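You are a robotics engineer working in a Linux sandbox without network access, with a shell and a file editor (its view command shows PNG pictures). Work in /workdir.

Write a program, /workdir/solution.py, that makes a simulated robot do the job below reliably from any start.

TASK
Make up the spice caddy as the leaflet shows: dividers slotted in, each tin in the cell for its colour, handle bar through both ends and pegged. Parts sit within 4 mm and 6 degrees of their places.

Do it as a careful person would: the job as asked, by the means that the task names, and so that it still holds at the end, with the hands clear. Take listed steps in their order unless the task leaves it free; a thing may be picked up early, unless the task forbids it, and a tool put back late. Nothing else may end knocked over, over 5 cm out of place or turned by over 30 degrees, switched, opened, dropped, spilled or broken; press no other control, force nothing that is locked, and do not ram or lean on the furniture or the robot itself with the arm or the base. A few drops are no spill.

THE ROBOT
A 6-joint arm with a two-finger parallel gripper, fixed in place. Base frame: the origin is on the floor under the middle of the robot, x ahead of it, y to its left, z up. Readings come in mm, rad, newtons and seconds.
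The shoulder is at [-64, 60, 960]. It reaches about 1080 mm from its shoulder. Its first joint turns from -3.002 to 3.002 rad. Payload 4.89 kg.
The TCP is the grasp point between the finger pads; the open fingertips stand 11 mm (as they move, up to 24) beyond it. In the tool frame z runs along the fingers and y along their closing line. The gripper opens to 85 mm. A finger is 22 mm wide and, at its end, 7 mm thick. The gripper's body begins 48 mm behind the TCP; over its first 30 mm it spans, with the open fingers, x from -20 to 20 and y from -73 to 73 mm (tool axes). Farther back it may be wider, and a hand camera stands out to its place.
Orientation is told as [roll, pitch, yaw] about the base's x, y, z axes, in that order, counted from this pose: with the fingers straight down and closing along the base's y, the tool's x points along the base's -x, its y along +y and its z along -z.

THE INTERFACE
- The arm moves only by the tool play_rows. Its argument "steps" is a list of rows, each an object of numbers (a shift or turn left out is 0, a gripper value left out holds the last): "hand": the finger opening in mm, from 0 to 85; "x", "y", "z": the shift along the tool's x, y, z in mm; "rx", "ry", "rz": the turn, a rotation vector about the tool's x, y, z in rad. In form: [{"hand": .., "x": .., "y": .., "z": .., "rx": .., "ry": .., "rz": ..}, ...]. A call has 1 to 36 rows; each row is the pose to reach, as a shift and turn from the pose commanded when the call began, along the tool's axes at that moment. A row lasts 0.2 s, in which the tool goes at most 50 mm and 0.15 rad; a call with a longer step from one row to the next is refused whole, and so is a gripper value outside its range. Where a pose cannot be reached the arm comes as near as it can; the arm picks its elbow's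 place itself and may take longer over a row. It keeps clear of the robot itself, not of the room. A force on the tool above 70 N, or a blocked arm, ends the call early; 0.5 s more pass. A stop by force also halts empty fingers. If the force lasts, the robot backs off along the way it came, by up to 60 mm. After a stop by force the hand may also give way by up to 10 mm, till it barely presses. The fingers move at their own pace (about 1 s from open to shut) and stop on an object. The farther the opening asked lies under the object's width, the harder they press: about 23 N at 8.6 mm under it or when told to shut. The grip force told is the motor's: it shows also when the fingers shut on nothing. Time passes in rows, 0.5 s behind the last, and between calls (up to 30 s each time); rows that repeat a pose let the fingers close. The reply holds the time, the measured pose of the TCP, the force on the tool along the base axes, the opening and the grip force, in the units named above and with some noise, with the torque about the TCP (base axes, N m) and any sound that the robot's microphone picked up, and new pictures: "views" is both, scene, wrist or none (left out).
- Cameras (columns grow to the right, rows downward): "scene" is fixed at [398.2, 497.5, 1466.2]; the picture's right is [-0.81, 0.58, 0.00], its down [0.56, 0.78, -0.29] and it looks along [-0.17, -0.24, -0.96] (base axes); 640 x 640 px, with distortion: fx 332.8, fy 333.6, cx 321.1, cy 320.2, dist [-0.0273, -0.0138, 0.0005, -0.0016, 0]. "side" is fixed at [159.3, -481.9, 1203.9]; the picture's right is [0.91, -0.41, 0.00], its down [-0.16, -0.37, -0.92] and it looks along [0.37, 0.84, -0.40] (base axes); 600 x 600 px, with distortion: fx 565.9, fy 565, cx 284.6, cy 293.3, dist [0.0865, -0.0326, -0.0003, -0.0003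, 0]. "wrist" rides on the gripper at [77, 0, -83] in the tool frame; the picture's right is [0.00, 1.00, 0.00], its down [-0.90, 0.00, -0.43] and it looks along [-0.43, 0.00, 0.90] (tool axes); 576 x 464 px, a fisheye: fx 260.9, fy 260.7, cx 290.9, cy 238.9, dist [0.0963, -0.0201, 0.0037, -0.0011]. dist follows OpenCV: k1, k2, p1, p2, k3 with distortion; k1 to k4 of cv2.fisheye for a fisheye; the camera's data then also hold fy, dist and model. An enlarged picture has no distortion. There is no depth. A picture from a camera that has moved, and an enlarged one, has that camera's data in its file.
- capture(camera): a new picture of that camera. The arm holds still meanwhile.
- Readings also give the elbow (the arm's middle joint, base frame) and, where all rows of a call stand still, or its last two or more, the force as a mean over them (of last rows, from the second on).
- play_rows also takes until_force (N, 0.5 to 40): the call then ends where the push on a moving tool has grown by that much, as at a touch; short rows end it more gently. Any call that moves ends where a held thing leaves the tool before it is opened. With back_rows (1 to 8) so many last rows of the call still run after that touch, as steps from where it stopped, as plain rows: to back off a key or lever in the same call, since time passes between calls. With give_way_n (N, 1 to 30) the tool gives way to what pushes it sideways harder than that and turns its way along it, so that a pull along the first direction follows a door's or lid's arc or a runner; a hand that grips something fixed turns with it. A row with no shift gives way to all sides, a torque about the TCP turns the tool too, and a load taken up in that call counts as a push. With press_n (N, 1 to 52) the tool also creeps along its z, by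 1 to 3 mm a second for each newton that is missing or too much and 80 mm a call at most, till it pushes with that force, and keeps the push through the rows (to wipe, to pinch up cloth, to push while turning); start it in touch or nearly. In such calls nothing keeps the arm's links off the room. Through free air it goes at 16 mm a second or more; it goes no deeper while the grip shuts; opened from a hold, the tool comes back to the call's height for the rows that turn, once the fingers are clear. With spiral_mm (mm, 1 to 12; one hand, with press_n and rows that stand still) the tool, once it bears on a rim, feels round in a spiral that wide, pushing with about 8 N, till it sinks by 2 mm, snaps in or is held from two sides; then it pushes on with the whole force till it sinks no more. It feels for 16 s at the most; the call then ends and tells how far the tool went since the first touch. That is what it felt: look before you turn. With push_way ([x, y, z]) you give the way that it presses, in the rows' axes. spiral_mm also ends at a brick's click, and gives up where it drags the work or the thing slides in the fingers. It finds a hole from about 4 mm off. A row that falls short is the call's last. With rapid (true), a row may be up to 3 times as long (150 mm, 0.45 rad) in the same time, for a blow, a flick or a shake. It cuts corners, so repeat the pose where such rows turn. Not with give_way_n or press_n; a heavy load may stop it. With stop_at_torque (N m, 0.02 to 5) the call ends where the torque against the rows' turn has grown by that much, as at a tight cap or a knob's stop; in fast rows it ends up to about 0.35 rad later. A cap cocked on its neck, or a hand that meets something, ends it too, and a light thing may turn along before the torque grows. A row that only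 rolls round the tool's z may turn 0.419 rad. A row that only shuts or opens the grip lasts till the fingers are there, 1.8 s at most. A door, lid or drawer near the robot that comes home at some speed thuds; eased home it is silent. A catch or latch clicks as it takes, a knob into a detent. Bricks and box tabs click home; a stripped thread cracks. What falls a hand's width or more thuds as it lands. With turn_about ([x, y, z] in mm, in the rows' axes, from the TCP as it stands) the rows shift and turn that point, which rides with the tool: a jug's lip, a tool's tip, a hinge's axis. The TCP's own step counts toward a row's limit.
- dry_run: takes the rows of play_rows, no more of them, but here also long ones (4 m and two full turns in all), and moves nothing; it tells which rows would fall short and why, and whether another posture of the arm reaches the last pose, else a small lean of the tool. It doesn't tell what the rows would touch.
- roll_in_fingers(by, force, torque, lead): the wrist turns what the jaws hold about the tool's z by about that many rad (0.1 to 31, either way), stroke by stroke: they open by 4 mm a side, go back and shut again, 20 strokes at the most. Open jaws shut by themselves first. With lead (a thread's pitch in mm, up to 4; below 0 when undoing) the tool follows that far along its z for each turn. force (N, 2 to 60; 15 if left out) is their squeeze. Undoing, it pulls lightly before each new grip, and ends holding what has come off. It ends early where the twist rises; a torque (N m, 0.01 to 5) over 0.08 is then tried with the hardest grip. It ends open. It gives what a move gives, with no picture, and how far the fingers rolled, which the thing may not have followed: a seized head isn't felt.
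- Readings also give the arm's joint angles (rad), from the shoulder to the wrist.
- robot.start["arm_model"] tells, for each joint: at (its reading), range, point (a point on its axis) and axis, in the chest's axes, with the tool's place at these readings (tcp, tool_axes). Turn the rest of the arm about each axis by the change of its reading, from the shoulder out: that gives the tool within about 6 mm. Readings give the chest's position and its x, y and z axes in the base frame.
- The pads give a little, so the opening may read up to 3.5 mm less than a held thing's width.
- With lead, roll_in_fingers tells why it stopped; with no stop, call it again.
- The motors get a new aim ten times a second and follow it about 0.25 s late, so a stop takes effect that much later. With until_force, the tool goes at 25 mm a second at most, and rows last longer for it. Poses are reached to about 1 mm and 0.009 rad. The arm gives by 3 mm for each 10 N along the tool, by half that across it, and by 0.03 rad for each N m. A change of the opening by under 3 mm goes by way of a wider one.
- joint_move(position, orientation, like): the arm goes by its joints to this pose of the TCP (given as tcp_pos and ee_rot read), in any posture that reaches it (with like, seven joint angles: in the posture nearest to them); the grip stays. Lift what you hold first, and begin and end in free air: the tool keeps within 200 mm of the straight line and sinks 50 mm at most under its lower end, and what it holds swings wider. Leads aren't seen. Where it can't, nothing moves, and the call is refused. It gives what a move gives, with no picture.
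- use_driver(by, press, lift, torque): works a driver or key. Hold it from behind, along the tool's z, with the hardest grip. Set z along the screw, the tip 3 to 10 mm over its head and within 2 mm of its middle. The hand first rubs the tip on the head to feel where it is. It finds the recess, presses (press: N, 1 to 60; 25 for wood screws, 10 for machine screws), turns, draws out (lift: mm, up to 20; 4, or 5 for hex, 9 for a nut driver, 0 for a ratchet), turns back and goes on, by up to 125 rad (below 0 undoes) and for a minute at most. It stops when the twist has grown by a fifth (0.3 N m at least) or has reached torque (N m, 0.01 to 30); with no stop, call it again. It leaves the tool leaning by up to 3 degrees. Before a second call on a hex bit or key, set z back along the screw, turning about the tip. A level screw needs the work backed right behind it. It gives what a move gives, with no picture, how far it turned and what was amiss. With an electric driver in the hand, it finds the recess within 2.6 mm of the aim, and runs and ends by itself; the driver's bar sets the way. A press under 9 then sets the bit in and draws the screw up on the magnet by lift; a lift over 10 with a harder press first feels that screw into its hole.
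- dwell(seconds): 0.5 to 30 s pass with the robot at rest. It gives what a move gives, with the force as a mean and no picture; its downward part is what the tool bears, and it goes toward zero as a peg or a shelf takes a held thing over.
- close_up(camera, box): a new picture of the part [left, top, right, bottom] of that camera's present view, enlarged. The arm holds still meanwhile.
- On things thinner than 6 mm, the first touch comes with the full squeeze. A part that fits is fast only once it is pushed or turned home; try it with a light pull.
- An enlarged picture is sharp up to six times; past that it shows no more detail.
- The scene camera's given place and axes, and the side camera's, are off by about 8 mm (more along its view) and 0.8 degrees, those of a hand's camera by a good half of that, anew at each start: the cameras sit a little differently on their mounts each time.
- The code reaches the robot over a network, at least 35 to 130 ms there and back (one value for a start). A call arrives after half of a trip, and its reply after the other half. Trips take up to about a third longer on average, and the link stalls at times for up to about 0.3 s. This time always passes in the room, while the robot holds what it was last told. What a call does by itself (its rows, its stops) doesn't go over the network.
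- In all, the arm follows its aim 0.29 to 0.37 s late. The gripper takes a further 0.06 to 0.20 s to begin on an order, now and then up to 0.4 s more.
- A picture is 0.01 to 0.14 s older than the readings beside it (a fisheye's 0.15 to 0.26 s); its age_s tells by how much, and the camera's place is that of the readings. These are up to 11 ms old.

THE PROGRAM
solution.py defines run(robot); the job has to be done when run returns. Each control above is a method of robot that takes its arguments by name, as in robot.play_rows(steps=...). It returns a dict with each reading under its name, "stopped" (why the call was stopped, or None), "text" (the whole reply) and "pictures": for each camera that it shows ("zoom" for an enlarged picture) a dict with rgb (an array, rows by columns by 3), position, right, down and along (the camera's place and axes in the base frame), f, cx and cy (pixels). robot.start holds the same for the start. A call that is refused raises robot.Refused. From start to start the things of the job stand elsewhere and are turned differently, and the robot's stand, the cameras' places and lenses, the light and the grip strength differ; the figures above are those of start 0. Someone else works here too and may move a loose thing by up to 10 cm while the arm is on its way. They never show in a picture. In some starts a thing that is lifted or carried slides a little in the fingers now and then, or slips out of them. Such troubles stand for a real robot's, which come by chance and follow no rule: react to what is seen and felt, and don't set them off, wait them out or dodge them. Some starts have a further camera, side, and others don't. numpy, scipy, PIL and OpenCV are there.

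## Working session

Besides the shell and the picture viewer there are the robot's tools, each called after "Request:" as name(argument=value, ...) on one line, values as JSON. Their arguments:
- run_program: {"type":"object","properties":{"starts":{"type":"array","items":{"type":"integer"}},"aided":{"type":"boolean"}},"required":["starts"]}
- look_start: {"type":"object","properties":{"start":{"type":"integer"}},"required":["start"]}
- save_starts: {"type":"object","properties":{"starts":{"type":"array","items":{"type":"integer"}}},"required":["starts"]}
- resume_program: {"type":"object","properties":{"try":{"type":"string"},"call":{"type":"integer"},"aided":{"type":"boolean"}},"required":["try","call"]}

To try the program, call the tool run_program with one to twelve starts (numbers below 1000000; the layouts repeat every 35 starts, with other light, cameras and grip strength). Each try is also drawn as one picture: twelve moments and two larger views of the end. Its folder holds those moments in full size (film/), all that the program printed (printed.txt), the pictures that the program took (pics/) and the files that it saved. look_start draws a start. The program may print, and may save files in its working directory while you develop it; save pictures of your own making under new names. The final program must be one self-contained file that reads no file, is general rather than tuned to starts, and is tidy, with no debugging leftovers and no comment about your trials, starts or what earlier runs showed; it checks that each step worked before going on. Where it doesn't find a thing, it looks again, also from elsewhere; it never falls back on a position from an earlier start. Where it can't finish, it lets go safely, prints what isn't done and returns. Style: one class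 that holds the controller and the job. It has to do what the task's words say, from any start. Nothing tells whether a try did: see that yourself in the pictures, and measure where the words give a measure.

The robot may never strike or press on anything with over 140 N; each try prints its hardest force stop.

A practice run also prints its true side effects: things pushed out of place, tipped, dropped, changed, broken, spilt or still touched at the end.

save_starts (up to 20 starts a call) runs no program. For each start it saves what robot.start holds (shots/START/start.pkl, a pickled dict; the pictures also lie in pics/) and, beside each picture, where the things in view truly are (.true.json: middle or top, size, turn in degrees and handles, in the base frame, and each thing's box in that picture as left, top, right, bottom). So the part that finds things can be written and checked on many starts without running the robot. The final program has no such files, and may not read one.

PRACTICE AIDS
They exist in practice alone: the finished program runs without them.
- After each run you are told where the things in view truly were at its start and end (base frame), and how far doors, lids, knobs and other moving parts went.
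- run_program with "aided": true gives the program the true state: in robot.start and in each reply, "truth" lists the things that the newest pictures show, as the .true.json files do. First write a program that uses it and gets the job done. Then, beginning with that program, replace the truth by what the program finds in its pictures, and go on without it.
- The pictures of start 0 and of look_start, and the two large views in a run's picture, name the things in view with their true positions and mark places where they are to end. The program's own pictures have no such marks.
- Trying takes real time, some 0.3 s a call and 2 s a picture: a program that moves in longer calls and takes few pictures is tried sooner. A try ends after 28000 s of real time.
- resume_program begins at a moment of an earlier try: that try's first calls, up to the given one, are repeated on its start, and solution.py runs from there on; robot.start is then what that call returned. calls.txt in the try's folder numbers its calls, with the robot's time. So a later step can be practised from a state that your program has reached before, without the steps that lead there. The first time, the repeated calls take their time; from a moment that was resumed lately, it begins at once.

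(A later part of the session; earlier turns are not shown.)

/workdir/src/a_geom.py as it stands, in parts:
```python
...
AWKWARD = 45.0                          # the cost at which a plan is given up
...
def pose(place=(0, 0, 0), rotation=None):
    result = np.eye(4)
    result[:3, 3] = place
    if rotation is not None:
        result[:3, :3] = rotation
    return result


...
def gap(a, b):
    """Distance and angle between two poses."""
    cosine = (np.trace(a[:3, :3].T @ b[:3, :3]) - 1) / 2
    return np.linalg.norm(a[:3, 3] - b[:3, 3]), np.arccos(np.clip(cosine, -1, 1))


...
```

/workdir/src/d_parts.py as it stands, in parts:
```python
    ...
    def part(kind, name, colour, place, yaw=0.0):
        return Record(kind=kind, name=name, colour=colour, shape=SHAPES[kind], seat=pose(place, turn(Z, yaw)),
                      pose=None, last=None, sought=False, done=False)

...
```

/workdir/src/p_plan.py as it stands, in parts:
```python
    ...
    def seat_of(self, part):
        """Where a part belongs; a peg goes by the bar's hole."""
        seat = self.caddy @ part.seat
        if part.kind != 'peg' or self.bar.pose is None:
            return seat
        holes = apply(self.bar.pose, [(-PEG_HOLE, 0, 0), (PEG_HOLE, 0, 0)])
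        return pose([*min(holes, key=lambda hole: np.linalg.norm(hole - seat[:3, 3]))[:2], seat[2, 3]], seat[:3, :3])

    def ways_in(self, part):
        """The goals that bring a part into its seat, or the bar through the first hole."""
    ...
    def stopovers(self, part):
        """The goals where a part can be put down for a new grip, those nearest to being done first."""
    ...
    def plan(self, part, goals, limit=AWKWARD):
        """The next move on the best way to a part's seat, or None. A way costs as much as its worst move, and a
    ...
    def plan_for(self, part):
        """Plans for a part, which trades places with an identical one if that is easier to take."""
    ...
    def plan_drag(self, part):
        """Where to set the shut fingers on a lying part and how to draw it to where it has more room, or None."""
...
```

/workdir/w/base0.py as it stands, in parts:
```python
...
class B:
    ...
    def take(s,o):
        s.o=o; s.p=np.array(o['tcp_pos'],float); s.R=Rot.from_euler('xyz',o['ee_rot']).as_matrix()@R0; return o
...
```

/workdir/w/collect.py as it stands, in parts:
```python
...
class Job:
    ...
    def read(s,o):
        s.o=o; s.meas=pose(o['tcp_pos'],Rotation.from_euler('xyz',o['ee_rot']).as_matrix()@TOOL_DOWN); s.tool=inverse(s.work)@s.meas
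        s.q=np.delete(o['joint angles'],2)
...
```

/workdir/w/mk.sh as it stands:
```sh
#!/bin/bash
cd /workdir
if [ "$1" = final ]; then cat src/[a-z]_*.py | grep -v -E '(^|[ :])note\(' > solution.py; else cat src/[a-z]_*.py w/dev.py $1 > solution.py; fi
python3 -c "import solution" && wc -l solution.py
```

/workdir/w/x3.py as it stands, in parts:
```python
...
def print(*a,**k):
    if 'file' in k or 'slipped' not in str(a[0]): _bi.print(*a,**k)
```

```bash
cd /workdir; cat src/p_plan.py; cat src/n_track.py
```

```text
    # ------------------------------------------------------------ where parts can go

    def seat_of(self, part):
        """Where a part belongs; a peg goes by the bar's hole."""
        seat = self.caddy @ part.seat
        if part.kind != 'peg' or self.bar.pose is None:
            return seat
        holes = apply(self.bar.pose, [(-PEG_HOLE, 0, 0), (PEG_HOLE, 0, 0)])
        return pose([*min(holes, key=lambda hole: np.linalg.norm(hole - seat[:3, 3]))[:2], seat[2, 3]], seat[:3, :3])

    def ways_in(self, part):
        """The goals that bring a part into its seat, or the bar through the first hole."""
        seat = self.seat_of(part)
        if part.kind == 'short divider':    # one end dips into its slot first and finds the slot's back
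            stages = ((0, 80, 0.12), (-2, 53, 0.12), (-2, 39.4, 0.12), (1, 39, 0.12),
                      (1.3, 30, 0), (0, 26, 0), (0, 0, 0))
            return [goal([seat @ pose((side * x, 0, rise - 18), turn(Y, side * dip)) @ pose(18 * Z)
                          for x, rise, dip in stages], 22, [1.2 * Y]) for side in (1, -1)]
        if part.kind == 'long divider':     # it comes down aslant, clear of the end boards
            return [goal([seat @ pose(rise * Z, turn(Z, side * yaw))
                          for yaw, rise in ((0.35, 110), (0.35, 45), (0, 45), (0, 0))], 13, [1.2 * X, 1.2 * Y])
                    for side in (1, -1)]
        if part.kind == 'bar':              # it creeps into the hole, so that a miss does not shove the caddy
            backs = (385, 358, *np.arange(354, 339, -1.5), 153)
            return [goal([seat @ pose(side * back * X) for back in backs], 25, [3 * Z, 2 * Y]) for side in (1, -1)]
        if part.kind == 'tin':              # one that stands in its cell already is only eased over
            rises = (12, 10, 0) if gap(part.pose, seat)[0] < 8 else (110, 90, 45, 0)
            return [goal(from_above(seat, rises), 22, [3 * X, 3 * Y])]
        return into_hole(seat, 0)

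    def vacant(self, part, place):
        return clearance(apply(place, part.shape.skin), self.obstacles(part)[len(self.bench):]) > 10

    def open_places(self, part, rotation, height, swings):
        """Poses for a part to rest in on a few open spots of the mat, swung by given angles from facing the robot."""
        solids = [body for body in self.obstacles(part) if body.high[2] > 5]
        spots, chosen = [], []
        for spot in plane_grid(np.add(MAT, (40, -39, 40, -39)), 20, 0.0).reshape(-1, 3):
            joints = self.solve(pose(spot + 90 * Z, TOOL_DOWN))
            if joints is not None and 0.9 < joints[2] < 2.4 and clearance(spot[None] + 6 * Z, solids, 50) > 40:
                spots.append((clearance(spot[None] + 80 * Z, solids, 90) - np.linalg.norm(spot) / 20, spot))
        for _, spot in sorted(spots, key=lambda option: -option[0]):
            if all(np.linalg.norm(spot - other) > 90 for other in chosen):
                chosen.append(spot)
        places = [pose(spot + height * Z, turn(Z, swing + np.arctan2(*self.homeward(spot)[1::-1])) @ rotation)
                  for spot in chosen[:4] for swing in swings]
        return [place for place in places if clearance(apply(place, part.shape.skin), solids) > 12]

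    def stopovers(self, part):
        """The goals where a part can be put down for a new grip, those nearest to being done first."""
        if part.kind == 'tin':
            lying = self.open_places(part, LYING, 21.7, (0, 0.6, -0.6, 1.2, -1.2, 1.8, -1.8))
            return ([goal(from_above(place), 18, rank=1) for place in self.open_places(part, np.eye(3), 40, [0])]
                    + [goal(from_above(place), 18, rank=2) for place in lying])
        if part.kind == 'peg':
            holders = [pose((*holder, HOLDER_TOP + 8)) for holder in PEG_HOLDERS]
            return ([stop for holder in holders if self.vacant(part, holder) for stop in into_hole(holder, 1)]
                    + [goal(from_above(place), 18, rank=2) for place in self.open_places(part, LYING, 7, (0, 1, -1))])
        if part.kind == 'bar':              # set down on an edge across the end boards, it topples onto its next face
            ridge = shifted(self.seat_of(part), 29.8 * Z)
            places = [pose(spot, turn(Z, np.pi / 2)) for spot in ((*BAR_STAND, 18), (MAT[0] - 45, 0, TABLE_Z + 8))]
            edgewise = [ridge @ pose((0, -4.3 * side, 2.7), turn(X, 0.45 * side)) for side in (1, -1)]
            return ([goal(from_above(place), 18, rank=1) for place in places if self.vacant(part, place)]
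                    + [goal(from_above(place), 18, rank=2, rest=ridge, slack=30) for place in edgewise])
        stands, length = [pose((*LONG_STAND, 18), turn(Z, np.pi / 2))], LONG[0]
        if part.kind == 'short divider':
            stands, length = [pose((*stand, 18)) for stand in SHORT_STANDS], SHORT[0]
        sidesteps = [1.6 * Y, 3.2 * Y, 4.8 * Y]
        goals = [goal(from_above(stand), 7, sidesteps, 1) for stand in stands]
        goals += [goal(from_above(clip @ pose(length / 2 * Z, turn(Y, side * np.pi / 2))), 7, sidesteps, 2)
                  for clip in CLIPS for side in (1, -1)]
        goals += [goal(from_above(place), 18, rank=3) for side in (1, -1)
                  for place in self.open_places(part, turn(X, side * np.pi / 2), 2.5, (0, 0.8, -0.8, np.pi / 2))]
        return [stop for stop in goals if self.vacant(part, stop.rest)]

    # ------------------------------------------------------------ choosing grasps

    def effort(self, stages, solids, limit):
        """How awkward a series of tool poses, each with its opening, is; infinite where it exceeds the limit."""
        total = 0.0
        for tool, opening in stages:
            joints = self.solve(tool) if tool[2, 2] < -0.25 else None
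            if joints is None:
                return np.inf
            posture = 10 * max(0, 0.5 - joints[2]) + 0.05 * joints[5] ** 2 + 2 * (1 + tool[2, 2])
            room = self.room(joints, solids, opening) if posture < limit else 0
            total = max(total, posture + max(0, 10 - room) ** 2 / 8)
            if room < 1.5 or total >= limit:
                return np.inf
        return total

    def best_pick(self, part, way, solids, limit):
        """The least awkward grasp that holds a part in a given way."""
        best = Record(cost=limit, tool=None)
        for angle, (play, extra) in itertools.product(part.shape.turns, ((16, 0), (8, 2.5))):
            tool, opening = part.pose @ pose(rotation=turn(Z, angle)) @ way.tool, min(85, way.width + play)
            stages = [(tool, way.width), *((tool @ pose(-back * Z), opening) for back in (0, 25, HOVER)),
                      (shifted(tool, 40 * Z), way.width)]
            extra += 5 * sum(np.linalg.norm((miss - tool)[:3, 3]) < 20 and abs(miss[:3, 1] @ tool[:3, 1]) > 0.99
                             for miss in self.misses)
            cost = extra + self.effort(stages, solids, best.cost - extra)
            if cost < best.cost:
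                best = Record(cost=cost, tool=tool, opening=opening, width=way.width, angle=angle, way=way)
        return best

    def best_put(self, part, way, target, solids, limit):
        """The least awkward of a part's turns in which to bring it, held in a given way, along a goal's route."""
        best = Record(cost=limit, route=None)
        for angle in part.shape.turns:
            route = [place @ pose(rotation=turn(Z, angle)) for place in target.route]
            tools = [place @ way.tool for place in route[::-1]]
            stages = [(tools[0] @ pose(-back * Z), min(85, way.width + target.slack)) for back in (0, 25, HOVER)]
            carried = ((tool, way.width) for a, b in zip(tools, tools[1:]) for tool in line(a, b, 25, 0.2))
            cost = self.effort(itertools.chain(stages, carried), solids, best.cost)
            if cost < best.cost:
                best = Record(cost=cost, route=route, rest=target.rest @ pose(rotation=turn(Z, angle)))
        return best

    def plan(self, part, goals, limit=AWKWARD):
        """The next move on the best way to a part's seat, or None. A way costs as much as its worst move, and a
        little more for each stopover."""
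        solids, picks, best = self.obstacles(part), {}, None
        for target in goals:
            if best and target.rank and limit < (8 if part.kind == 'tin' else 22) + 5 * best.goal.rank:
                break
            toll = 3 * (target.rank > 0) + gap(target.route[-1], target.rest)[0] / 2
            for way in sorted(part.shape.holds if target.rank < 2 else part.shape.side_holds, key=lambda way: way.cost):
                grip_cost = way.cost / 2 if target.rank else way.cost
                allowed = limit - toll - grip_cost
                if allowed <= 0 or (target.cost or 0) >= limit - toll:
                    break
                if id(way) not in picks:
                    picks[id(way)] = self.best_pick(part, way, solids, limit - way.cost / 2)
                pick = picks[id(way)]
                put = pick.cost < allowed and self.best_put(part, way, target, solids, allowed - pick.cost)
                if not put or put.route is None:
                    continue
                if target.cost is None:
                    with supposing(part, target.rest):
                        onward = self.plan(part, [other for other in goals if other.rank < target.rank])
                    target.cost = onward.cost if onward else np.inf
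                cost = max(grip_cost + pick.cost + put.cost, target.cost) + toll
                if cost < limit:
                    best, limit = Record(cost=cost, pick=pick, goal=Record(**{**vars(target), **vars(put)})), cost - 0.1
        return best

    def plan_for(self, part):
        """Plans for a part, which trades places with an identical one if that is easier to take."""
        best = self.plan(part, self.ways_in(part) + self.stopovers(part))
        for twin in filter(self.loose, self.parts):
            if (twin.kind, twin.colour) == (part.kind, part.colour) and twin is not part:
                part.pose, twin.pose = twin.pose, part.pose
                easier = self.plan(part, self.ways_in(part), best.cost - 1 if best else AWKWARD)
                if not easier:
                    part.pose, twin.pose = twin.pose, part.pose
                best = easier or best
        return best

    def plan_drag(self, part):
        """Where to set the shut fingers on a lying part and how to draw it to where it has more room, or None."""
        solids, skin = self.obstacles(part), apply(part.pose, part.shape.skin)
        walls, bottom = [body for body in solids if body.high[2] > 5], skin[:, 2].min()
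        top = next(point for point in part.pose[:3, 3] + np.outer(np.arange(0, 200, 0.5), Z)
                   if clearance(point[None], part_solids(part)) + part.shape.bodies[0].margin > 0)
        touches = []
        for yaw, axis, lean in itertools.product(around(12), (X, Y), (0, 0.35, -0.35, 0.7, -0.7, 1, -1)):
            rotation = turn(Z, yaw) @ turn(axis, lean) @ TOOL_DOWN
            tool = pose(top, rotation) @ pose(np.sign(rotation[2].round(3)) * [11, 7, fingertip(0)])
            stages = [(tool @ pose(-back * Z), 0) for back in (0, 25, HOVER)]
            touches.append((self.effort(stages, solids, AWKWARD), tool))
        touches, options = sorted(touches, key=lambda touch: touch[0])[:6], []
        for way, length in itertools.product(map(heading, around(16)), (30, 60)):
            rooms = [clearance(skin + step * way, walls, 60) for step in np.arange(0, length + 1, 5)]
            if (min(rooms) > min(rooms[0], 3) - 0.5 and within(TABLE, top + length * way, 40)
                    and ground(skin + length * way).max() < bottom + 5):
                for _, tool in touches:
                    path = line(tool, shifted(tool, length * way), 15)
                    stages = [(step, 0) for step in (tool, *path, path[-1] @ pose(-HOVER * Z))]
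                    cost = self.effort(stages, solids, AWKWARD)
                    gain = rooms[-1] + length * (way @ self.homeward(top)) * (top[0] > 0) / 3
                    gain += 15 * abs(way @ part.pose[:3, 2])    # crosswise, a round part rolls and goes half as far
                    if np.isfinite(cost):
                        options.append(Record(cost=cost - gain / 3, tool=tool, shift=length * way))
        options.sort(key=lambda option: option.cost)
        for shift in list(dict.fromkeys(tuple(option.shift) for option in options))[:8]:
            crosswise = shift - (shift @ part.pose[:3, 2]) * part.pose[:3, 2]
            with supposing(part, shifted(part.pose, shift - (part.kind in ('tin', 'peg')) * crosswise / 2)):
                if self.plan(part, self.ways_in(part) + self.stopovers(part)):
                    return next(option for option in options if tuple(option.shift) == shift)
        return options[0] if options else None

    # ------------------------------------------------------------ keeping track of things

    def missing(self):
        """The parts whose places are unknown, kind by kind, the most striking first."""
        for kind in ('tin', 'bar', 'long divider', 'short divider', 'peg'):
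            wanted = [part for part in self.parts if part.kind == kind and part.pose is None]
            if wanted:
                yield wanted

    def spot_parts(self, wanted, views, area, askew):
        """The sightings in an area of missing parts of one kind, which may lie anyhow if they are `askew`."""
        kind, shape = wanted[0].kind, wanted[0].shape
        colours, solids = {part.colour for part in wanted}, self.obstacles()
        hunches = [hunch(guesses(views, shape, resting, area), lean=0.03) for resting in shape.rests]
        if askew:
            on_caddy = 0.62 if kind in ('tin', 'peg') else 0.78     # its own edges pass for poorly fitting wood
            hunches.append(hunch([self.seat_of(part) for part in wanted], lean=0.03, overlap=9))
            hunches += [hunch(guesses(views, shape, fall, area), least_fit=on_caddy if fall.height > RIM_Z else 0.55)
                        for fall in shape.falls]
            hunches.append(hunch(free_guesses(views, shape, colours, area, solids, solids[len(self.bench):])))
            overlap = np.clip(area, (-90, -90, -190, -190), (90, 90, 190, 190))
            if min(overlap[1::2] - overlap[::2]) > 40:
                hunches.append(hunch(free_guesses(views, shape, colours, overlap, solids, [], 30), least_fit=on_caddy))
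        found = sightings(views, shape, colours, hunches, solids, 10 + len(wanted))
        for sighting in found:
            if 'divider' in kind:
                sighting.pose = right_side_up(views, shape, sighting.pose, solids)
            elif kind == 'bar':
                sighting.pose = face_up(sighting.pose)
        return found

    def claim(self, wanted, found, least_fit):
        """Shares out the sightings that fit well enough among missing parts of one kind, by their colours."""
        shape = wanted[0].shape
        found = distinct([sighting for sighting in found if sighting.shape is shape and sighting.fit > least_fit],
                         [part for part in self.parts if part.shape is shape and part.pose is not None])
        costs = [[10 * unlikeness(sighting.tones, part.colour) ** 2 - 4 * sighting.fit
                  + (gap(sighting.pose, part.seat)[0] / 3000) ** 2 for sighting in found] for part in wanted]
        for row, column in zip(*linear_sum_assignment(costs)):
            wanted[row].pose = found[column].pose
            note('found', wanted[row].name, found[column].pose[:3, 3], found[column].pose[:3, 2], round(found[column].fit, 2), round(unlikeness(found[column].tones, wanted[row].colour), 2), len(found))

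    def get_bearings(self):
        """Finds the caddy, calibrates the wrist camera and finds the parts."""
        overview = self.find_caddy()
        views = [view for spot in SURVEY for view in self.look_round(spot)]
        self.work, self.mount, fit = calibrate([overview, *views], self.work, (14, 10, 7, 5, 3, 2, 1.5, 1, 1))
        note('calib', six(self.work), six(self.mount), round(fit, 2))
        if fit < 0.5:
            raise Trouble('the wrist camera could not be calibrated')
        self.bench += find_leaflet([overview, *views])
        mat = plane_grid(np.add(MAT, (10, -10, 10, -10)), 25, 0.0).reshape(-1, 3)
        grey = tones_seen(views, np.hstack([mat, np.tile(Z, (len(mat), 1))]), pose(), self.obstacles())[0]
        self.cast[:] = grey / grey.mean()
        for wanted in self.missing():
            self.claim(wanted, self.spot_parts(wanted, views, np.array([-290, 300, -560, 560]), False), 0.55)

    def review(self, views, parts):
        """Checks the caddy and some parts against pictures; parts that are not borne out count as lost."""
        self.track_caddy(views)
        if self.caddy_lost:
            self.search_caddy()
        for part in parts:
            if part.done and part.kind == 'peg':
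                part.pose = self.seat_of(part)
            seats = [self.seat_of(part)] if self.seated(part, 2) else []
            points, solids = apply(part.pose, part.shape.skin), self.obstacles(part)
            seen = [view for view in views if in_sight(view, points, solids).mean() > (0.15 if seats else 0.6)]
            if len(seen) > 1 and not self.measure(part, seen, FREELY, *seats):
                self.lose(part, 'it has moved')

    def search(self, part):
        """Looks for a part round where it was last, and then ever farther off and with ever lower demands."""
        first = [] if part.last is None else [part.last[:2]]
        spots = sorted(SURVEY + OUTSKIRTS, key=lambda spot: sum(np.linalg.norm(spot - place) for place in first))
        found, part.sought = [], True
        for count, spot in enumerate(first + spots):
            views, area = self.look_round(spot), np.repeat(spot, 2) + np.array([-170, 170, -170, 170])
            self.review(views, filter(self.loose, self.parts))
            for wanted in self.missing():
                sought = wanted[0].kind == part.kind
                found += self.spot_parts(wanted, views, area, sought)
                self.claim(wanted, found, 0.8 if count < 4 or not sought else 0.55 if spot is spots[-1] else 0.68)
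            if part.pose is not None:
                return
        raise Impasse('it was not found')

    def round_up(self):
        """Searches once for each part that has gone missing, as it may lie in the hand's way."""
        for part in self.parts:
            if part.pose is None and not part.sought:
                with suppress(Impasse):
                    self.search(part)

    def lose(self, part, why):
        note('lose', part.name, why)
        part.last, part.pose, part.done, part.sought = part.pose[:3, 3], None, False, False
        return Trouble(why)

    def track_caddy(self, views, starts=()):
        """Follows the caddy, which stands loose on the mat, and all that is in it."""
        def visible(eye):
            return outline[~hidden(outline[:, :3], eye, filled)]

        def fitted(start, reaches, drift):
            return fit_shape(views, visible, shifted(start, -start[2, 3] * Z), reaches + (2.5, 1.5, 1),
                             [drift, drift, 0.4, 0, 0, drift / 250], solids)

        tops = [apply(part.seat, edge) for part in self.parts if part.done and part.kind == 'short divider'
                for edge in frame_edges(-SHORT[0] / 2, SHORT[0] / 2, -2.5, 2.5, 18)]
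        outline = np.vstack([CADDY_OUTLINE, along_edges(tops, 4)])
        filled = CADDY + [body for part in self.parts if part.done for body in moved(part.shape.bodies, part.seat)]
        solids = self.bench + [body for part in filter(self.loose, self.parts) for body in part_solids(part)]
        points, blinds = apply(self.caddy, outline[:, :3]), solids + moved(filled, self.caddy)
        if sum(in_sight(view, points, blinds).sum() for view in views) < 80:
            return
        place, fit = fitted(self.caddy, (), 0.3 if len(views) > 1 or 'divider' in self.held.kind else 0)
        for start, reaches in itertools.product((self.caddy, *starts), ((4,), (8, 6, 4), (20, 14, 10, 6, 4))):
            other, other_fit = fitted(start, reaches, reaches[0] / 2)
            if other_fit > fit + 0.08:
                place, fit = other, other_fit
        note('caddy', six(place), round(fit, 2))
        self.caddy_lost = fit < (0.45 if starts or len(views) == 1 else 0.72)   # slid lengthways, much of it still fits
        if not self.caddy_lost:
            for part in self.parts:
                if part.done:
                    part.pose = place @ inverse(self.caddy) @ part.pose
            self.caddy = place

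    def search_caddy(self):
        """Finds the caddy again after it has been shifted."""
        views = self.look_round(self.caddy[:2, 3])
        rims = CADDY_OUTLINE[(CADDY_OUTLINE[:, 2] == RIM_Z) & (CADDY_OUTLINE[:, 5] == 0)]
        matches = [(score.max(), pose(grid.reshape(-1, 3)[score.argmax()], turn(Z, yaw)))
                   for yaw, grid, score in match_edges(views, rims, (-280, 280, -400, 400), 3, np.arange(-25, 26) / 40)]
        self.track_caddy(views, [place for _, place in sorted(matches, key=lambda match: -match[0])[:3]])
        if self.caddy_lost:
            raise Trouble('the caddy was not found again')

    def close_up(self, part):
        """A close-up of a part and a little of what is round it."""
        return self.picture(apply(part.pose, part.shape.skin + 12 * np.sign(part.shape.skin)))

    def measure(self, part, views, spread, *alternatives):
        """Corrects a part's pose from pictures; tells whether they show it near there, or near an alternative."""
        reaches, solids = part.shape.detail * np.array([2, 1.4, 1, 0.6, 0.4, 0.3]), self.obstacles(part)
        fits = [(*fit_shape(views, part.shape.outline, start, reaches[first:], spread, solids), start is part.pose)
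                for start in (part.pose, *alternatives) for first in (0, 3)]
        place, fit, _ = max(fits, key=lambda result: result[1] + 0.06 * result[2])
        if len(views) > 1:
            place, fit = eased_home(views, part.shape, (place, fit), spread, solids)
        note('measure', part.name, place[:3, 3] - part.pose[:3, 3], six(place @ inverse(part.pose))[3:], round(fit, 2), len(views))
        if part.kind == 'tin' and place[2, 2] > np.cos(0.09):   # it stands upright, and its lid shows best where
            place = turned(place, turn(np.cross(place[:3, 2], Z)), apply(place, 40 * Z))
        if fit > 0.45:
            may_have_turned = len(views) > 1 and 'divider' in part.kind
            part.pose = right_side_up(views, part.shape, place, solids) if may_have_turned else place
        return fit > 0.45

    def track_bar(self, views):
        """Follows the threaded bar, which slides along itself at a touch."""
        self.measure(self.bar, views, (2, 2, 0.2, 0, 0, 0.002), *(self.bar.pose @ pose(x * X) for x in (-8, -4, 4, 8)))

    def find_holes(self, bar):
        """Sees which faces of the bar have the peg holes, and rolls its pose to match."""
        views = [self.look(apply(bar.pose, side * PEG_HOLE * X), 70) for side in (1, -1)]
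        others = [bar.pose @ pose(x * X, turn(X, roll)) for x in (-5, 0, 5) for roll in (0, np.pi / 2)]
        if not self.measure(bar, views, LEVEL, *others):
            raise self.lose(bar, 'it is no longer where it was')
        top = face_up(bar.pose)
        holes_up = gaps_shown(views, bar.shape, top, self.obstacles(bar), 0.15) >= 0
        note('holes', holes_up)
        bar.pose = top if holes_up else top @ pose(rotation=turn(X, np.pi / 2))

    def check_hold(self):
        """Sees how the held part sits in the fingers, where it may have slid or turned."""
        part = self.held
        part.pose = self.tool @ self.in_hand
        view = self.close_up(part)
        tool, solids = self.tool, self.obstacles()

        def fitted(start, reaches, play):
            place, _ = fit_shape([view], part.shape.outline, start, reaches + (1.5, 1, 0.7),
                                 [play, 0.5, play, 0.002, play / 80, 0.004], solids, tool @ pose(12 * Z))
            return place, closeness(view, part.shape.outline, place, solids)

        least, margin = (6, 0.2) if 'divider' in part.kind else (2, 0.05)
        place, score = fitted(tool @ self.in_hand, (), 0.3)
        slid = max((fitted(tool @ pose(slide * self.sag) @ self.in_hand, (), 0.3) for slide in range(least, 21, 2)),
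                   key=lambda result: result[1])
        note('in hand', part.name, round(score, 2), 'slid', six(inverse(tool) @ slid[0] @ inverse(self.in_hand))[[0, 2]], round(slid[1], 2), self.opening)
        if slid[1] > score + margin:
            place, score = slid
        loose = max((fitted(place, (3, 2), 2), fitted(place, (10, 7, 5, 3, 2), 5)), key=lambda result: result[1])
        note('   loose', six(inverse(tool) @ loose[0] @ inverse(self.in_hand)), round(loose[1], 2), 'TAKEN' * int(loose[1] > score + max(margin, 0.1)), 'SLID' * (place is slid[0]))
        if loose[1] > score + max(margin, 0.1):
            place, score = loose
        if score > 0.35:
            self.in_hand = inverse(tool) @ place
        return view
```

```bash
cd /workdir; ls runs | tail -12; grep -n -E "peg" runs/050_start220/printed.txt | cut -c1-170 | tail -70
```

```text
046_start215
047_start210
048_start210
049_start210
050_start218
050_start219
050_start220
050_start222
050_start224
050_start230
050_start245
050_start250
2:right peg: it did not go in
3:right peg: it slipped out of the fingers
4:right peg: it slipped out of the fingers
5:right peg: it slipped out of the fingers
6:right peg: it slipped out of the fingers
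7:right peg: it is not where it was put
8:right peg: no way to take it was found
9:left peg: no way to take it was found
10:right peg: no way to take it was found
11:left peg: no way to take it was found
12:right peg: no way to take it was found
13:left peg: no way to take it was found
14:Stopped: the step with the peg could not be finished
15:Not in place: right peg, left peg
```

```bash
cd /workdir; cat w/n.sh; ls runs/050_start220; grep -n -E "peg" runs/050_start220/*.log runs/050_start220/notes* 2>/dev/null | grep -v -E "in hand|loose" | cut -c1-200 | tail -90
```

```text
#!/bin/bash
tr -s ' ' < /workdir/runs/$1/notes.txt | sed -e 's/\[ /[/g' -e 's/ \]/]/g' -e 's/\. / /g' -e 's/\.\]/]/g' -e 's/-0\([] ]\)/0\1/g' -e 's/stopped in row [0-9]*: the force.*/F/' | cut -c1-140
calls.txt
film
film.png
log.pkl
notes.txt
pics
printed.txt
solution.py
runs/050_start220/notes.txt:18:[51] found right peg [-262.5  -99.    22. ] [-0. -0.  1.] 0.89 0.12 2
runs/050_start220/notes.txt:19:[51] found left peg [-99.3 378.1  22.1] [0. 0. 1.] 0.9 0.06 2
runs/050_start220/notes.txt:414:[451] plan right peg 4.9 hold [-4.   0.  19.3  0.   0.   0. ] 30 to 0 [   0.5 -171.2  156.4]
runs/050_start220/notes.txt:415:[453] measure right peg [ 0.2 -0.2  0.1] [-0.4  0.5 -0.4] 0.8 1
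runs/050_start220/notes.txt:416:[455] grasp right peg [ 0.1 -0.  -0.7 -1.6  2.  -0.7] 13.8 [ 0.6 -0.6 -0. ]
runs/050_start220/notes.txt:430:[472] measure right peg [-0.4  1.2  4.7] [ 13.9 -16.   -0.3] 0.54 3
runs/050_start220/notes.txt:431:[472] seated? right peg [-0.1  2.3  4.5] [-0.9 -0.8]
runs/050_start220/notes.txt:432:[472] seated? right peg [-0.1  2.3  4.5] [-0.9 -0.8]
runs/050_start220/notes.txt:433:[472] plan right peg 9.9 hold [-4.   0.  19.3  0.   0.   0. ] 30 to 0 [   0.5 -172.3  155.9]
runs/050_start220/notes.txt:434:[474] measure right peg [ 0.2 -0.  -0.1] [0.2 0.3 2.1] 0.85 1
runs/050_start220/notes.txt:435:[476] grasp right peg [ 0.2  0.3  0.1 -0.1 -2.5  2. ] 13.9 [-0.7  0.7  0.1]
runs/050_start220/notes.txt:448:[489] measure right peg [-0.6  3.9  0.2] [0.4 0.6 0. ] 0.85 1
runs/050_start220/notes.txt:450:[493] measure right peg [-0.6  4.7 -1.4] [2.1 1.4 0.4] 0.84 3
runs/050_start220/notes.txt:451:[493] seated? right peg [-0.5  5.4 -1.8] [ 0.1 -0.1]
runs/050_start220/notes.txt:452:[493] seated? right peg [-0.5  5.4 -1.8] [ 0.1 -0.1]
runs/050_start220/notes.txt:453:[493] plan right peg 14.8 hold [  -3.8    0.    18.9    0.  -220.     0. ] 30 to 0 [  -0.  -172.9  156.1]
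runs/050_start220/notes.txt:454:[495] measure right peg [0.  0.1 0.1] [-0.   0.1 -0.2] 0.89 1
runs/050_start220/notes.txt:455:[497] grasp right peg [ 0.9  0.3  0.5 -0.9  0.5 -2.8] 14.0 [-0.2  0.6  0. ]
runs/050_start220/notes.txt:540:[567] measure right peg [ 0.6 -0.7  0.1] [ 1. -1. -0.] 0.88 1
runs/050_start220/notes.txt:541:[567] TROUBLE right peg it did not go in
runs/050_start220/notes.txt:543:[573] plan right peg 14.3 hold [ 0.   0.  19.3  0.   0.   0. ] 30 to 0 [  -0.1 -173.5  156.5]
runs/050_start220/notes.txt:544:[575] measure right peg [-0.2  0.1  0. ] [-0.3 -0.  -0. ] 0.87 1
runs/050_start220/notes.txt:545:[577] grasp right peg [ 0.2  0.3 -0.5 -0.9  1.4  0.3] 13.6 [0.6 0.1 0.6]
runs/050_start220/notes.txt:546:[581] lose right peg it slipped out of the fingers
runs/050_start220/notes.txt:547:[581] TROUBLE right peg it slipped out of the fingers
runs/050_start220/notes.txt:548:[581] search right peg [-71.6 351.8 207.2]
runs/050_start220/notes.txt:551:[593] found right peg [-96.3 380.9  22. ] [-0.  0.  1.] 0.85 0.05 1
runs/050_start220/notes.txt:552:[593] plan right peg 14.0 hold [  -3.8    0.    18.9    0.  -220.     0. ] 30 to 0 [   0.2 -173.5  156.5]
runs/050_start220/notes.txt:553:[595] measure right peg [-0.1 -0.3  0. ] [-0.   0.4 -0.9] 0.89 1
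runs/050_start220/notes.txt:554:[597] grasp right peg [-0.5 -0.2 -0.1 -2.9  1.5  2.2] 13.9 [ 0.3  0.6 -1. ]
runs/050_start220/notes.txt:555:[600] lose right peg it slipped out of the fingers
runs/050_start220/notes.txt:556:[600] TROUBLE right peg it slipped out of the fingers
runs/050_start220/notes.txt:557:[600] search right peg [-96.4 380.5  61.7]
runs/050_start220/notes.txt:558:[606] found right peg [-69.9 372.2  -2. ] [ 1.  -0.3  0. ] 0.87 0.05 1
runs/050_start220/notes.txt:559:[606] plan right peg 29.2 hold [ -19.6   -1.2  -12.  1405.2 -833.5 -833.5] 55.5 to 2 [-160.    0.    7.]
runs/050_start220/notes.txt:560:[608] measure right peg [-0.3  0.4  0.1] [-0.  -0.  -4.1] 0.92 1
runs/050_start220/notes.txt:561:[610] grasp right peg [-0.3  0.1 -0.6  1.9  1.5 -1.2] 39.7 [-0.6  0.7 -0.2]
runs/050_start220/notes.txt:562:[614] lose right peg it slipped out of the fingers
runs/050_start220/notes.txt:563:[614] TROUBLE right peg it slipped out of the fingers
runs/050_start220/notes.txt:564:[614] search right peg [-71.8 211.5 170.5]
runs/050_start220/notes.txt:566:[620] found right peg [-46.8 289.3   7.9] [-0.2 -1.   0. ] 0.89 0.09 1
runs/050_start220/notes.txt:567:[620] plan right peg 29.1 hold [  -19.3     0.      0.     -0.  -1570.8    -0. ] 30 to 2 [-160.    0.    7.]
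runs/050_start220/notes.txt:568:[622] measure right peg [-0.3  0.5  0.1] [ 0.1 -0.   2.2] 0.92 1
runs/050_start220/notes.txt:569:[624] grasp right peg [ 0.6 -0.3  0.2  0.6  1.2  0.7] 13.5 [-0.4 -0.2  0. ]
runs/050_start220/notes.txt:576:[633] measure right peg [-1.1  0.4  0.3] [-0.3  0.3  0.4] 0.9 1
runs/050_start220/notes.txt:577:[633] plan right peg 25.6 hold [  -21.      0.      3.3  1534.7    -0.  -2741.2] 30 to 0 [   0.3 -173.4  156.4]
runs/050_start220/notes.txt:578:[635] measure right peg [ 0.  -0.2  0.1] [ 0.1 -0.1 -1.1] 0.85 1
runs/050_start220/notes.txt:579:[637] grasp right peg [-0.2  0.9 -0.2  2.5  0.8  6.3] 13.3 [ 0.4 -0.2  1.3]
runs/050_start220/notes.txt:606:[661] lose right peg it slipped out of the fingers
runs/050_start220/notes.txt:607:[661] TROUBLE right peg it slipped out of the fingers
runs/050_start220/notes.txt:608:[661] search right peg [  -3.1 -168.5  186.1]
runs/050_start220/notes.txt:611:[673] found right peg [  30.9 -104.6  105.3] [1.  0.1 0. ] 0.92 0.15 1
runs/050_start220/notes.txt:612:[673] plan right peg 28.6 hold [ -19.8    0.     8.5    0.  -820.8    0. ] 30 to 1 [-150. -322.   33.]
runs/050_start220/notes.txt:613:[675] measure right peg [-0.2  0.1  0.2] [-0.   0.1 -5.6] 0.83 1
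runs/050_start220/notes.txt:614:[677] grasp right peg [ 1.  -0.2  0.7 -3.3 -0.1  1.8] 13.7 [ 1.  -0.5  1.5]
runs/050_start220/notes.txt:621:[690] measure right peg [-1.1 -2.4 -0.8] [-18.4   4.1  -0.1] 0.28 3
runs/050_start220/notes.txt:622:[690] lose right peg it is not where it was put
runs/050_start220/notes.txt:623:[690] TROUBLE right peg it is not where it was put
runs/050_start220/notes.txt:624:[690] search right peg [-150. -322.   33.]
runs/050_start220/notes.txt:627:[702] found right peg [-221.2 -253.9   -2.6] [ 0.9 -0.5 -0. ] 0.94 0.08 1
runs/050_start220/notes.txt:628:[702] plan right peg 27.8 hold [  -21.      0.      3.3     0.  -1020.8     0. ] 30 to 0 [  -0.2 -170.1  156.7]
runs/050_start220/notes.txt:629:[704] measure right peg [-0.6  0.3  0.1] [-0.1 -0.1  5.7] 0.91 1
runs/050_start220/notes.txt:630:[706] grasp right peg [ 0.1 -0.2  0.1  3.9  2.2  1.5] 13.7 [ 0.7 -1.1  0.9]
runs/050_start220/notes.txt:659:[735] measure right peg [ 2.5 -3.9 17.5] [-8.  24.9  1.7] 0.66 3
runs/050_start220/notes.txt:660:[735] seated? right peg [ 2.  -1.2 16.9] [1.4 0.5]
runs/050_start220/notes.txt:661:[735] seated? right peg [ 2.  -1.2 16.9] [1.4 0.5]
runs/050_start220/notes.txt:662:[735] plan right peg 19.4 hold [ 11.4   0.   17.7   0.  440.    0. ] 30 to 0 [   2.4 -170.9  156.4]
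runs/050_start220/notes.txt:663:[737] measure right peg [-0.1  0.6  0. ] [-0. -0.  0.] 0.58 1
runs/050_start220/notes.txt:664:[739] grasp right peg [ 0.4  0.  -0.2 -3.7 -2.1  1.3] 13.5 [-0.4 -0.3  0.7]
runs/050_start220/notes.txt:676:[754] measure right peg [-0.8  1.   3.2] [ 2.4 -9.1  1.8] 0.46 3
runs/050_start220/notes.txt:677:[754] seated? right peg [-0.4  1.2  3.1] [-0.5 -0.1]
runs/050_start220/notes.txt:678:[754] seated? right peg [-0.4  1.2  3.1] [-0.5 -0.1]
runs/050_start220/notes.txt:679:[754] TROUBLE right peg no way to take it was found
runs/050_start220/notes.txt:680:[754] TROUBLE left peg no way to take it was found
runs/050_start220/notes.txt:704:[766] seated? right peg [ 2.1 -2.8  2.9] [-0.5 -0.1]
runs/050_start220/notes.txt:716:[766] seated? right peg [ 2.1 -2.8  2.9] [-0.5 -0.1]
runs/050_start220/notes.txt:724:[774] seated? right peg [1.2 0.3 2.9] [-0.5 -0.1]
runs/050_start220/notes.txt:725:[774] TROUBLE right peg no way to take it was found
runs/050_start220/notes.txt:726:[774] TROUBLE left peg no way to take it was found
runs/050_start220/notes.txt:750:[786] seated? right peg [1.4 0.7 2.8] [-0.5 -0.1]
runs/050_start220/notes.txt:762:[786] seated? right peg [1.4 0.7 2.8] [-0.5 -0.1]
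runs/050_start220/notes.txt:763:[786] seated? right peg [1.4 0.7 2.8] [-0.5 -0.1]
runs/050_start220/notes.txt:764:[786] TROUBLE right peg no way to take it was found
runs/050_start220/notes.txt:765:[786] TROUBLE left peg no way to take it was found
runs/050_start220/notes.txt:789:[798] seated? right peg [1.4 0.8 2.8] [-0.5 -0.1]
runs/050_start220/notes.txt:801:[798] seated? right peg [1.4 0.8 2.8] [-0.5 -0.1]
runs/050_start220/notes.txt:808:<run_path>.Impasse: the step with the peg could not be finished
```

```bash
cd /workdir; python3 - <<'E'
import re
p='src/p_plan.py'; s=open(p).read()
old=s[s.index("    def plan_for(self, part):"):s.index("    def plan_drag(self, part):")]
new='''    def plan_for(self, part):
        """Plans for a part. It trades places with an identical one that is at its seat, or else is easier to take."""
        def at_seat(which):
            return gap(which.pose, self.seat_of(part))[0] < 30

        twins = [twin for twin in filter(self.loose, self.parts)
                 if (twin.kind, twin.colour) == (part.kind, part.colour) and twin is not part]
        for twin in filter(at_seat, twins):
            if not at_seat(part) or twin.pose[2, 3] > part.pose[2, 3]:
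                part.pose, twin.pose = twin.pose, part.pose
        best = self.plan(part, self.ways_in(part) + self.stopovers(part))
        for twin in twins * (not at_seat(part)):
            part.pose, twin.pose = twin.pose, part.pose
            easier = self.plan(part, self.ways_in(part), best.cost - 1 if best else AWKWARD)
            if not easier:
                part.pose, twin.pose = twin.pose, part.pose
            best = easier or best
        return best

'''
s=s.replace(old,new); open(p,'w').write(s)
E
cat src/m_arm.py
```

```text
class Trouble(Exception):
    """A step did not go as it should."""


class Blocked(Trouble):
    """The arm could not get to a pose."""


class Impasse(Trouble):
    """A step cannot be done, and trying again would not help."""


class CaddyMaker:
    """Controls the robot and does the job."""

    def __init__(self, robot):
        self.robot = robot
        self.lens = make_view(robot.start['pictures']['wrist'])
        self.base = pose(np.add(robot.start['chest position'], robot.start['arm_model']['point'][0]))
        self.work = pose()          # the work frame in the base frame
        self.mount = pose()         # the wrist camera's true pose in its told one
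        self.trim = pose()          # the tool's pose by the camera's readings, in the one by its own
        self.cast = np.ones(3)      # the colour that grey has in the wrist pictures
        self.bench = []
        self.caddy = None           # the caddy's pose
        self.caddy_lost = False
        self.parts = kit()
        self.misses = []            # the tool poses of grasps that failed
        self.held = None
        self.in_hand = pose()       # the held part's pose in the tool frame
        self.sag = Z                # the way in which it would slide there
        self.bite = 0.0             # the opening with which it was taken
        self.reply = robot.start
        self.aim = self.reading     # the commanded pose, in the base frame

    # ------------------------------------------------------------ readings and reach

    @property
    def reading(self):
        return pose(self.reply['tcp_pos'], Rotation.from_euler('xyz', self.reply['ee_rot']).as_matrix() @ TOOL_DOWN)

    @property
    def tool(self):
        return inverse(self.work) @ self.reading @ self.trim

    @property
    def commanded(self):
        return inverse(self.work) @ self.aim @ self.trim

    @property
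    def joints(self):
        return np.delete(self.reply['joint angles'], 2)

    @property
    def opening(self):
        return float(np.clip(self.reply['gripper_width'], 0, 85))

    @property
    def force(self):
        return self.work[:3, :3].T @ self.reply['force']

    def solve(self, tool):
        return arm_joints(inverse(self.base) @ self.work @ tool)

    def tool_at(self, joints):
        return inverse(self.work) @ self.base @ arm_links(joints)[0]

    def homeward(self, point):
        return unit((apply(inverse(self.work), self.base[:3, 3]) - point) * [1, 1, 0])

    def obstacles(self, *but):
        others = [part for part in self.parts
                  if part.pose is not None and all(part is not other for other in (self.held, *but))]
        caddy = [] if self.caddy is None else moved(CADDY, self.caddy)
        return self.bench + caddy + [body for part in others for body in part_solids(part)]

    def room(self, joints, solids, opening, load=None):
        """The least distance of arm, hand and load from the solids, and of hand and load from the forearm."""
        origin = inverse(self.work) @ self.base
        tool, spines = arm_links(joints)
        skin = hand_skin(round(opening)) if load is None else np.vstack([hand_skin(round(opening)), load])
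        return min(clearance(apply(origin @ tool, skin), solids),
                   cdist(apply(tool, skin), spines[0][7::2]).min() - LINK_RADII[0] - 8,
                   *(clearance(apply(origin, spine), solids, radius + 30) - radius
                     for spine, radius in zip(spines, LINK_RADII)))

    # ------------------------------------------------------------ moving

    def play(self, poses, hand=None, **options):
        """Moves through the poses, one per row; tells whether the move ran to its end."""
        corners = [self.aim] + [self.work @ target @ inverse(self.trim) for target in poses]
        path = [step for a, b in zip(corners, corners[1:]) for step in line(a, b, 48, 0.14)]
        for first in range(0, len(path), 36):
            targets = path[first:first + 36]
            steps = [inverse(self.aim) @ target for target in targets]
            rows = [dict(zip(('x', 'y', 'z', 'rx', 'ry', 'rz'), map(float, [*step[:3, 3], *rotvec(step[:3, :3])])))
                    for step in steps]
            if hand is not None:
                rows = [dict(row, hand=float(hand)) for row in rows]
            self.reply = self.robot.play_rows(steps=rows, **options)
            stop = str(self.reply['stopped'] or '')
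            if not stop and ('out of reach' in self.reply['text'] or gap(targets[-1], self.reading)[0] > 20):
                stop = 'the arm fell short'
            if not stop:
                trust = 0.8 if gap(targets[-1], self.reading)[0] > 2.5 else 0.2
                self.aim = blend(targets[-1], self.reading, trust * (np.linalg.norm(self.force) < 2.5))
            elif "row's line" in stop:
                passed = [step for a, b in zip([self.aim, *targets], targets) for step in line(a, b, 0.2, 0.002)]
                self.aim = min(passed, key=lambda step: np.hypot(*np.multiply(gap(step, self.reading), (1, 60))))
            else:
                self.aim = self.reading
            if self.held and (self.opening < self.bite - 3.3 or 'left the tool' in stop):
                part = self.held
                self.let_go(self.bite + 8)
                raise self.lose(part, 'it slipped out of the fingers')
            if stop:
                return False
        return True

    def grip(self, opening):
        self.reply = self.robot.play_rows(steps=[{'hand': float(np.clip(opening, 0, 85))}] * 2)
        if self.reply['stopped']:
            self.aim = self.reading

    def feel(self, targets, force):
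        """Moves straight from pose to pose unless something pushes back; tells whether it arrived."""
        corners = [self.commanded, *targets]
        return self.play([step for a, b in zip(corners, targets) for step in line(a, b, 7, 0.04)], until_force=force)

    def raised(self, tool, height):
        """Joint angles for the pose at that height, drawn toward the robot as far as its reach demands."""
        for pull in range(0, 500, 20):
            joints = self.solve(shifted(tool, max(height - tool[2, 3], 0) * Z + pull * self.homeward(tool[:3, 3])))
            if joints is not None:
                return joints
        return None

    def rows_through(self, corners):
        """Joint angles, one set per row, for a smooth move that rounds the given corners."""
        path = np.array(corners)
        for _ in range(4):
            cuts = np.stack([0.75 * path[:-1] + 0.25 * path[1:], 0.25 * path[:-1] + 0.75 * path[1:]], 1)
            path = np.vstack([path[0], cuts.reshape(-1, 6), path[-1]])
        poses = [arm_links(joints)[0] for joints in path]
        pace = (30 if self.held else 42, 0.12)
        rows = np.cumsum([0] + [max(np.divide(gap(a, b), pace)) + 1e-6 for a, b in zip(poses, poses[1:])])
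        ramp = np.arange(int(rows[-1]) + 4) + 0.5
        speeds = np.minimum(np.minimum(ramp, ramp[::-1]) / 3, 1)
        stations = np.cumsum(speeds) / speeds.sum() * rows[-1]
        return np.column_stack([np.interp(stations, rows, column) for column in path.T])

    def detours(self, start, finish):
        """Ever bolder lists of joint angles to pass on the way, each with how fast the way should gain room."""
        ends, chance = [self.tool_at(start), self.tool_at(finish)], np.random.default_rng(0)
        top = max(end[2, 3] for end in ends)
        plumb = [ends[0], *(turned(end, turn(np.cross(Z, end[:3, 2])), end[:3, 3]) for end in ends), ends[1]]
        for caution in (0.12, 0.03, 0.0):
            yield [], caution
            for tools, rise, repeats in itertools.product((ends, plumb), (30, 60, 100, 160, 240), (1, 2)):
                vias = [self.raised(tool, min(top + rise, max(top, 400))) for tool in tools for _ in range(repeats)]
                if all(via is not None for via in vias):
                    yield vias, caution
            for boldness in np.linspace(0.08, 0.3, 120):
                vias = [start, finish] + boldness * chance.normal([0, -1.2, 0, 0, 0, 0], 0.4, (2, 6))
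                yield np.clip(vias, JOINT_LOW, JOINT_HIGH).repeat(2, 0), caution

    def travel(self, target, hand=None):
        """Moves to a pose by a way that keeps clear of everything known."""
        start, finish = self.joints, self.solve(target)
        if finish is None:
            raise Blocked('a pose is out of reach')
        solids, opening = self.obstacles(), max(self.opening, hand or 0)
        load = apply(self.in_hand, self.held.shape.skin) if self.held else None
        ends = [(self.tool_at(joints), self.room(joints, solids, opening, load)) for joints in (start, finish)]

        def clear(joints, caution):
            tool = self.tool_at(joints)
            needed = min(22, *(room - 2 + caution * gap(tool, end)[0] for end, room in ends))
            return self.room(joints, solids, opening, load) >= needed

        for vias, caution in self.detours(start, finish):
            rows = self.rows_through([start, *vias, finish])
            if all(clear(joints, caution) for joints in np.vstack([rows, (rows[1:] + rows[:-1]) / 2])):
                if not self.play([self.tool_at(joints) for joints in rows] + [target] * 2, hand):
                    raise Blocked('a move was cut short')
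                return
        raise Blocked('no clear way was found')

    # ------------------------------------------------------------ looking

    def picture(self, points=None):
        """A wrist picture; given points, a close-up that takes them in."""
        if points is None:
            picture = self.robot.capture(camera='wrist')['pictures']['wrist']
        else:
            size = np.array(self.lens.rgb.shape[1::-1])
            pixels = np.clip(project(self.lens, points, self.tool @ CAMERA @ self.mount), 0, size)
            half = np.clip(np.ptp(pixels, axis=0).max() / 2, 48, 180)
            middle = np.clip((pixels.min(0) + pixels.max(0)) / 2, half, size - half)
            box = [int(value) for value in (*(middle - half), *(middle + half))]
            picture = self.robot.close_up(camera='wrist', box=box)['pictures']['zoom']
        view = make_view(picture)
        view.pose, view.cast = inverse(self.work) @ view.told @ self.mount, self.cast
        self.trim = inverse(self.reading) @ view.told @ inverse(CAMERA)
        mask_hand(view, self.opening, self.mount, 2.5)
        return view

    def look(self, target, radius, earlier=(), distance=250, rather=Z):
        """Takes a close-up of a place, from a direction unlike those of the earlier views."""
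        solids = self.obstacles()
        blinds = [body for body in solids if clearance(target[None], [body]) > 12]
        spots = target + np.array([0.5 * min(radius, 40) * heading(a) for a in around(6)])
        load = apply(self.in_hand, self.held.shape.skin) if self.held else None
        options = []
        for tilt, bearing in [(0, 0), *itertools.product((0.25, 0.5, 0.75, 1.0), around(12))]:
            lean = turn(heading(bearing), tilt)
            eye = target + distance * lean[:, 2]
            cost = 4 * np.linalg.norm(lean[:, 2] - rather) ** 2 + 6 * hidden(spots, eye, blinds).mean()
            cost += sum(3 * np.exp(-(np.linalg.norm(unit(view.pose[:3, 3] - target) - lean[:, 2]) / 0.4) ** 2)
                        for view in earlier)
            for yaw in around(8):
                rotation = lean @ turn(Z, yaw) @ turn(Y, CAMERA_PITCH - 0.25) @ TOOL_DOWN
                joints = self.solve(pose(eye - rotation @ CAMERA_PLACE, rotation))
                if joints is not None and joints[2] > 0.3:
                    options.append((cost + 0.3 * abs(joints - self.joints).max() + 0.1 * abs(joints[5]), joints))
        usable = (self.tool_at(joints) for _, joints in sorted(options, key=lambda option: option[0])
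                  if self.room(joints, solids, self.opening, load) >= 25 and self.tool_at(joints)[2, 3] > 125)
        for tool in itertools.islice(usable, 3):
            with suppress(Blocked):
                self.travel(tool)
                return self.picture(target + radius * np.vstack([np.eye(3), -np.eye(3)]) @ self.tool[:3, :3].T)
        raise Trouble('a place cannot be looked at')

    def look_round(self, spot):
        """Close-ups that show a stretch of the table from three sides."""
        views = []
        for _ in range(3):
            views.append(self.look(np.array([*spot, 30.0]), 175, views, SEARCH_DISTANCE))
        return views

    def find_caddy(self):
        """Sets the work frame from a wrist picture taken high over the table."""
        guess = find_mat(make_view(self.robot.start['pictures']['scene']))
        bearing = np.arctan2(*(guess[1::-1, 3] - self.base[1::-1, 3]))
        self.play(line(self.tool, shifted(self.tool, (MAT_HEIGHT + 400 - self.tool[2, 3]) * Z), 40))
        for angle in (bearing, bearing + 0.2, 0.0, 0.5, -0.5):
            place = self.base[:3, 3] * [1, 1, 0] + 520 * heading(angle) + (MAT_HEIGHT + 460) * Z
            self.travel(pose(place, turn(Z, angle / 2) @ turn(Y, -0.15) @ TOOL_DOWN), 85)
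            view = self.picture()
            work, _, fit = calibrate([view], find_mat(view), (12, 8, 5, 3))
            if fit > 0.4:
                self.work, self.caddy = work, pose()
                self.bench = bench_solids() + moved([block(*PEDESTAL), block(*MAST)], inverse(work))
                return view
        raise Trouble('the caddy was not found')
```

```bash
cd /workdir; w/mk.sh final; awk 'length>120{print FILENAME": "FNR}' solution.py; python3 -m pyflakes solution.py 2>&1 | head; python3 - <<'E'
import re,ast
s=open('/workdir/solution.py').read()
t=ast.parse(s)
names=set()
for n in ast.walk(t):
    if isinstance(n,(ast.FunctionDef,ast.ClassDef)): names.add(n.name)
for n in t.body:
    if isinstance(n,ast.Assign):
        for x in ast.walk(n.targets[0]):
            if isinstance(x,ast.Name): names.add(x.id)
    if isinstance(n,(ast.Import,ast.ImportFrom)):
        for a in n.names: names.add(a.asname or a.name)
for k in sorted(names):
    if len(re.findall(r'\b'+k+r'\b',s))<2: print('unused',k)
E
w/mk.sh
```

```text
1985 solution.py
python3.13: No module named pyflakes
unused __init__
2047 solution.py
```

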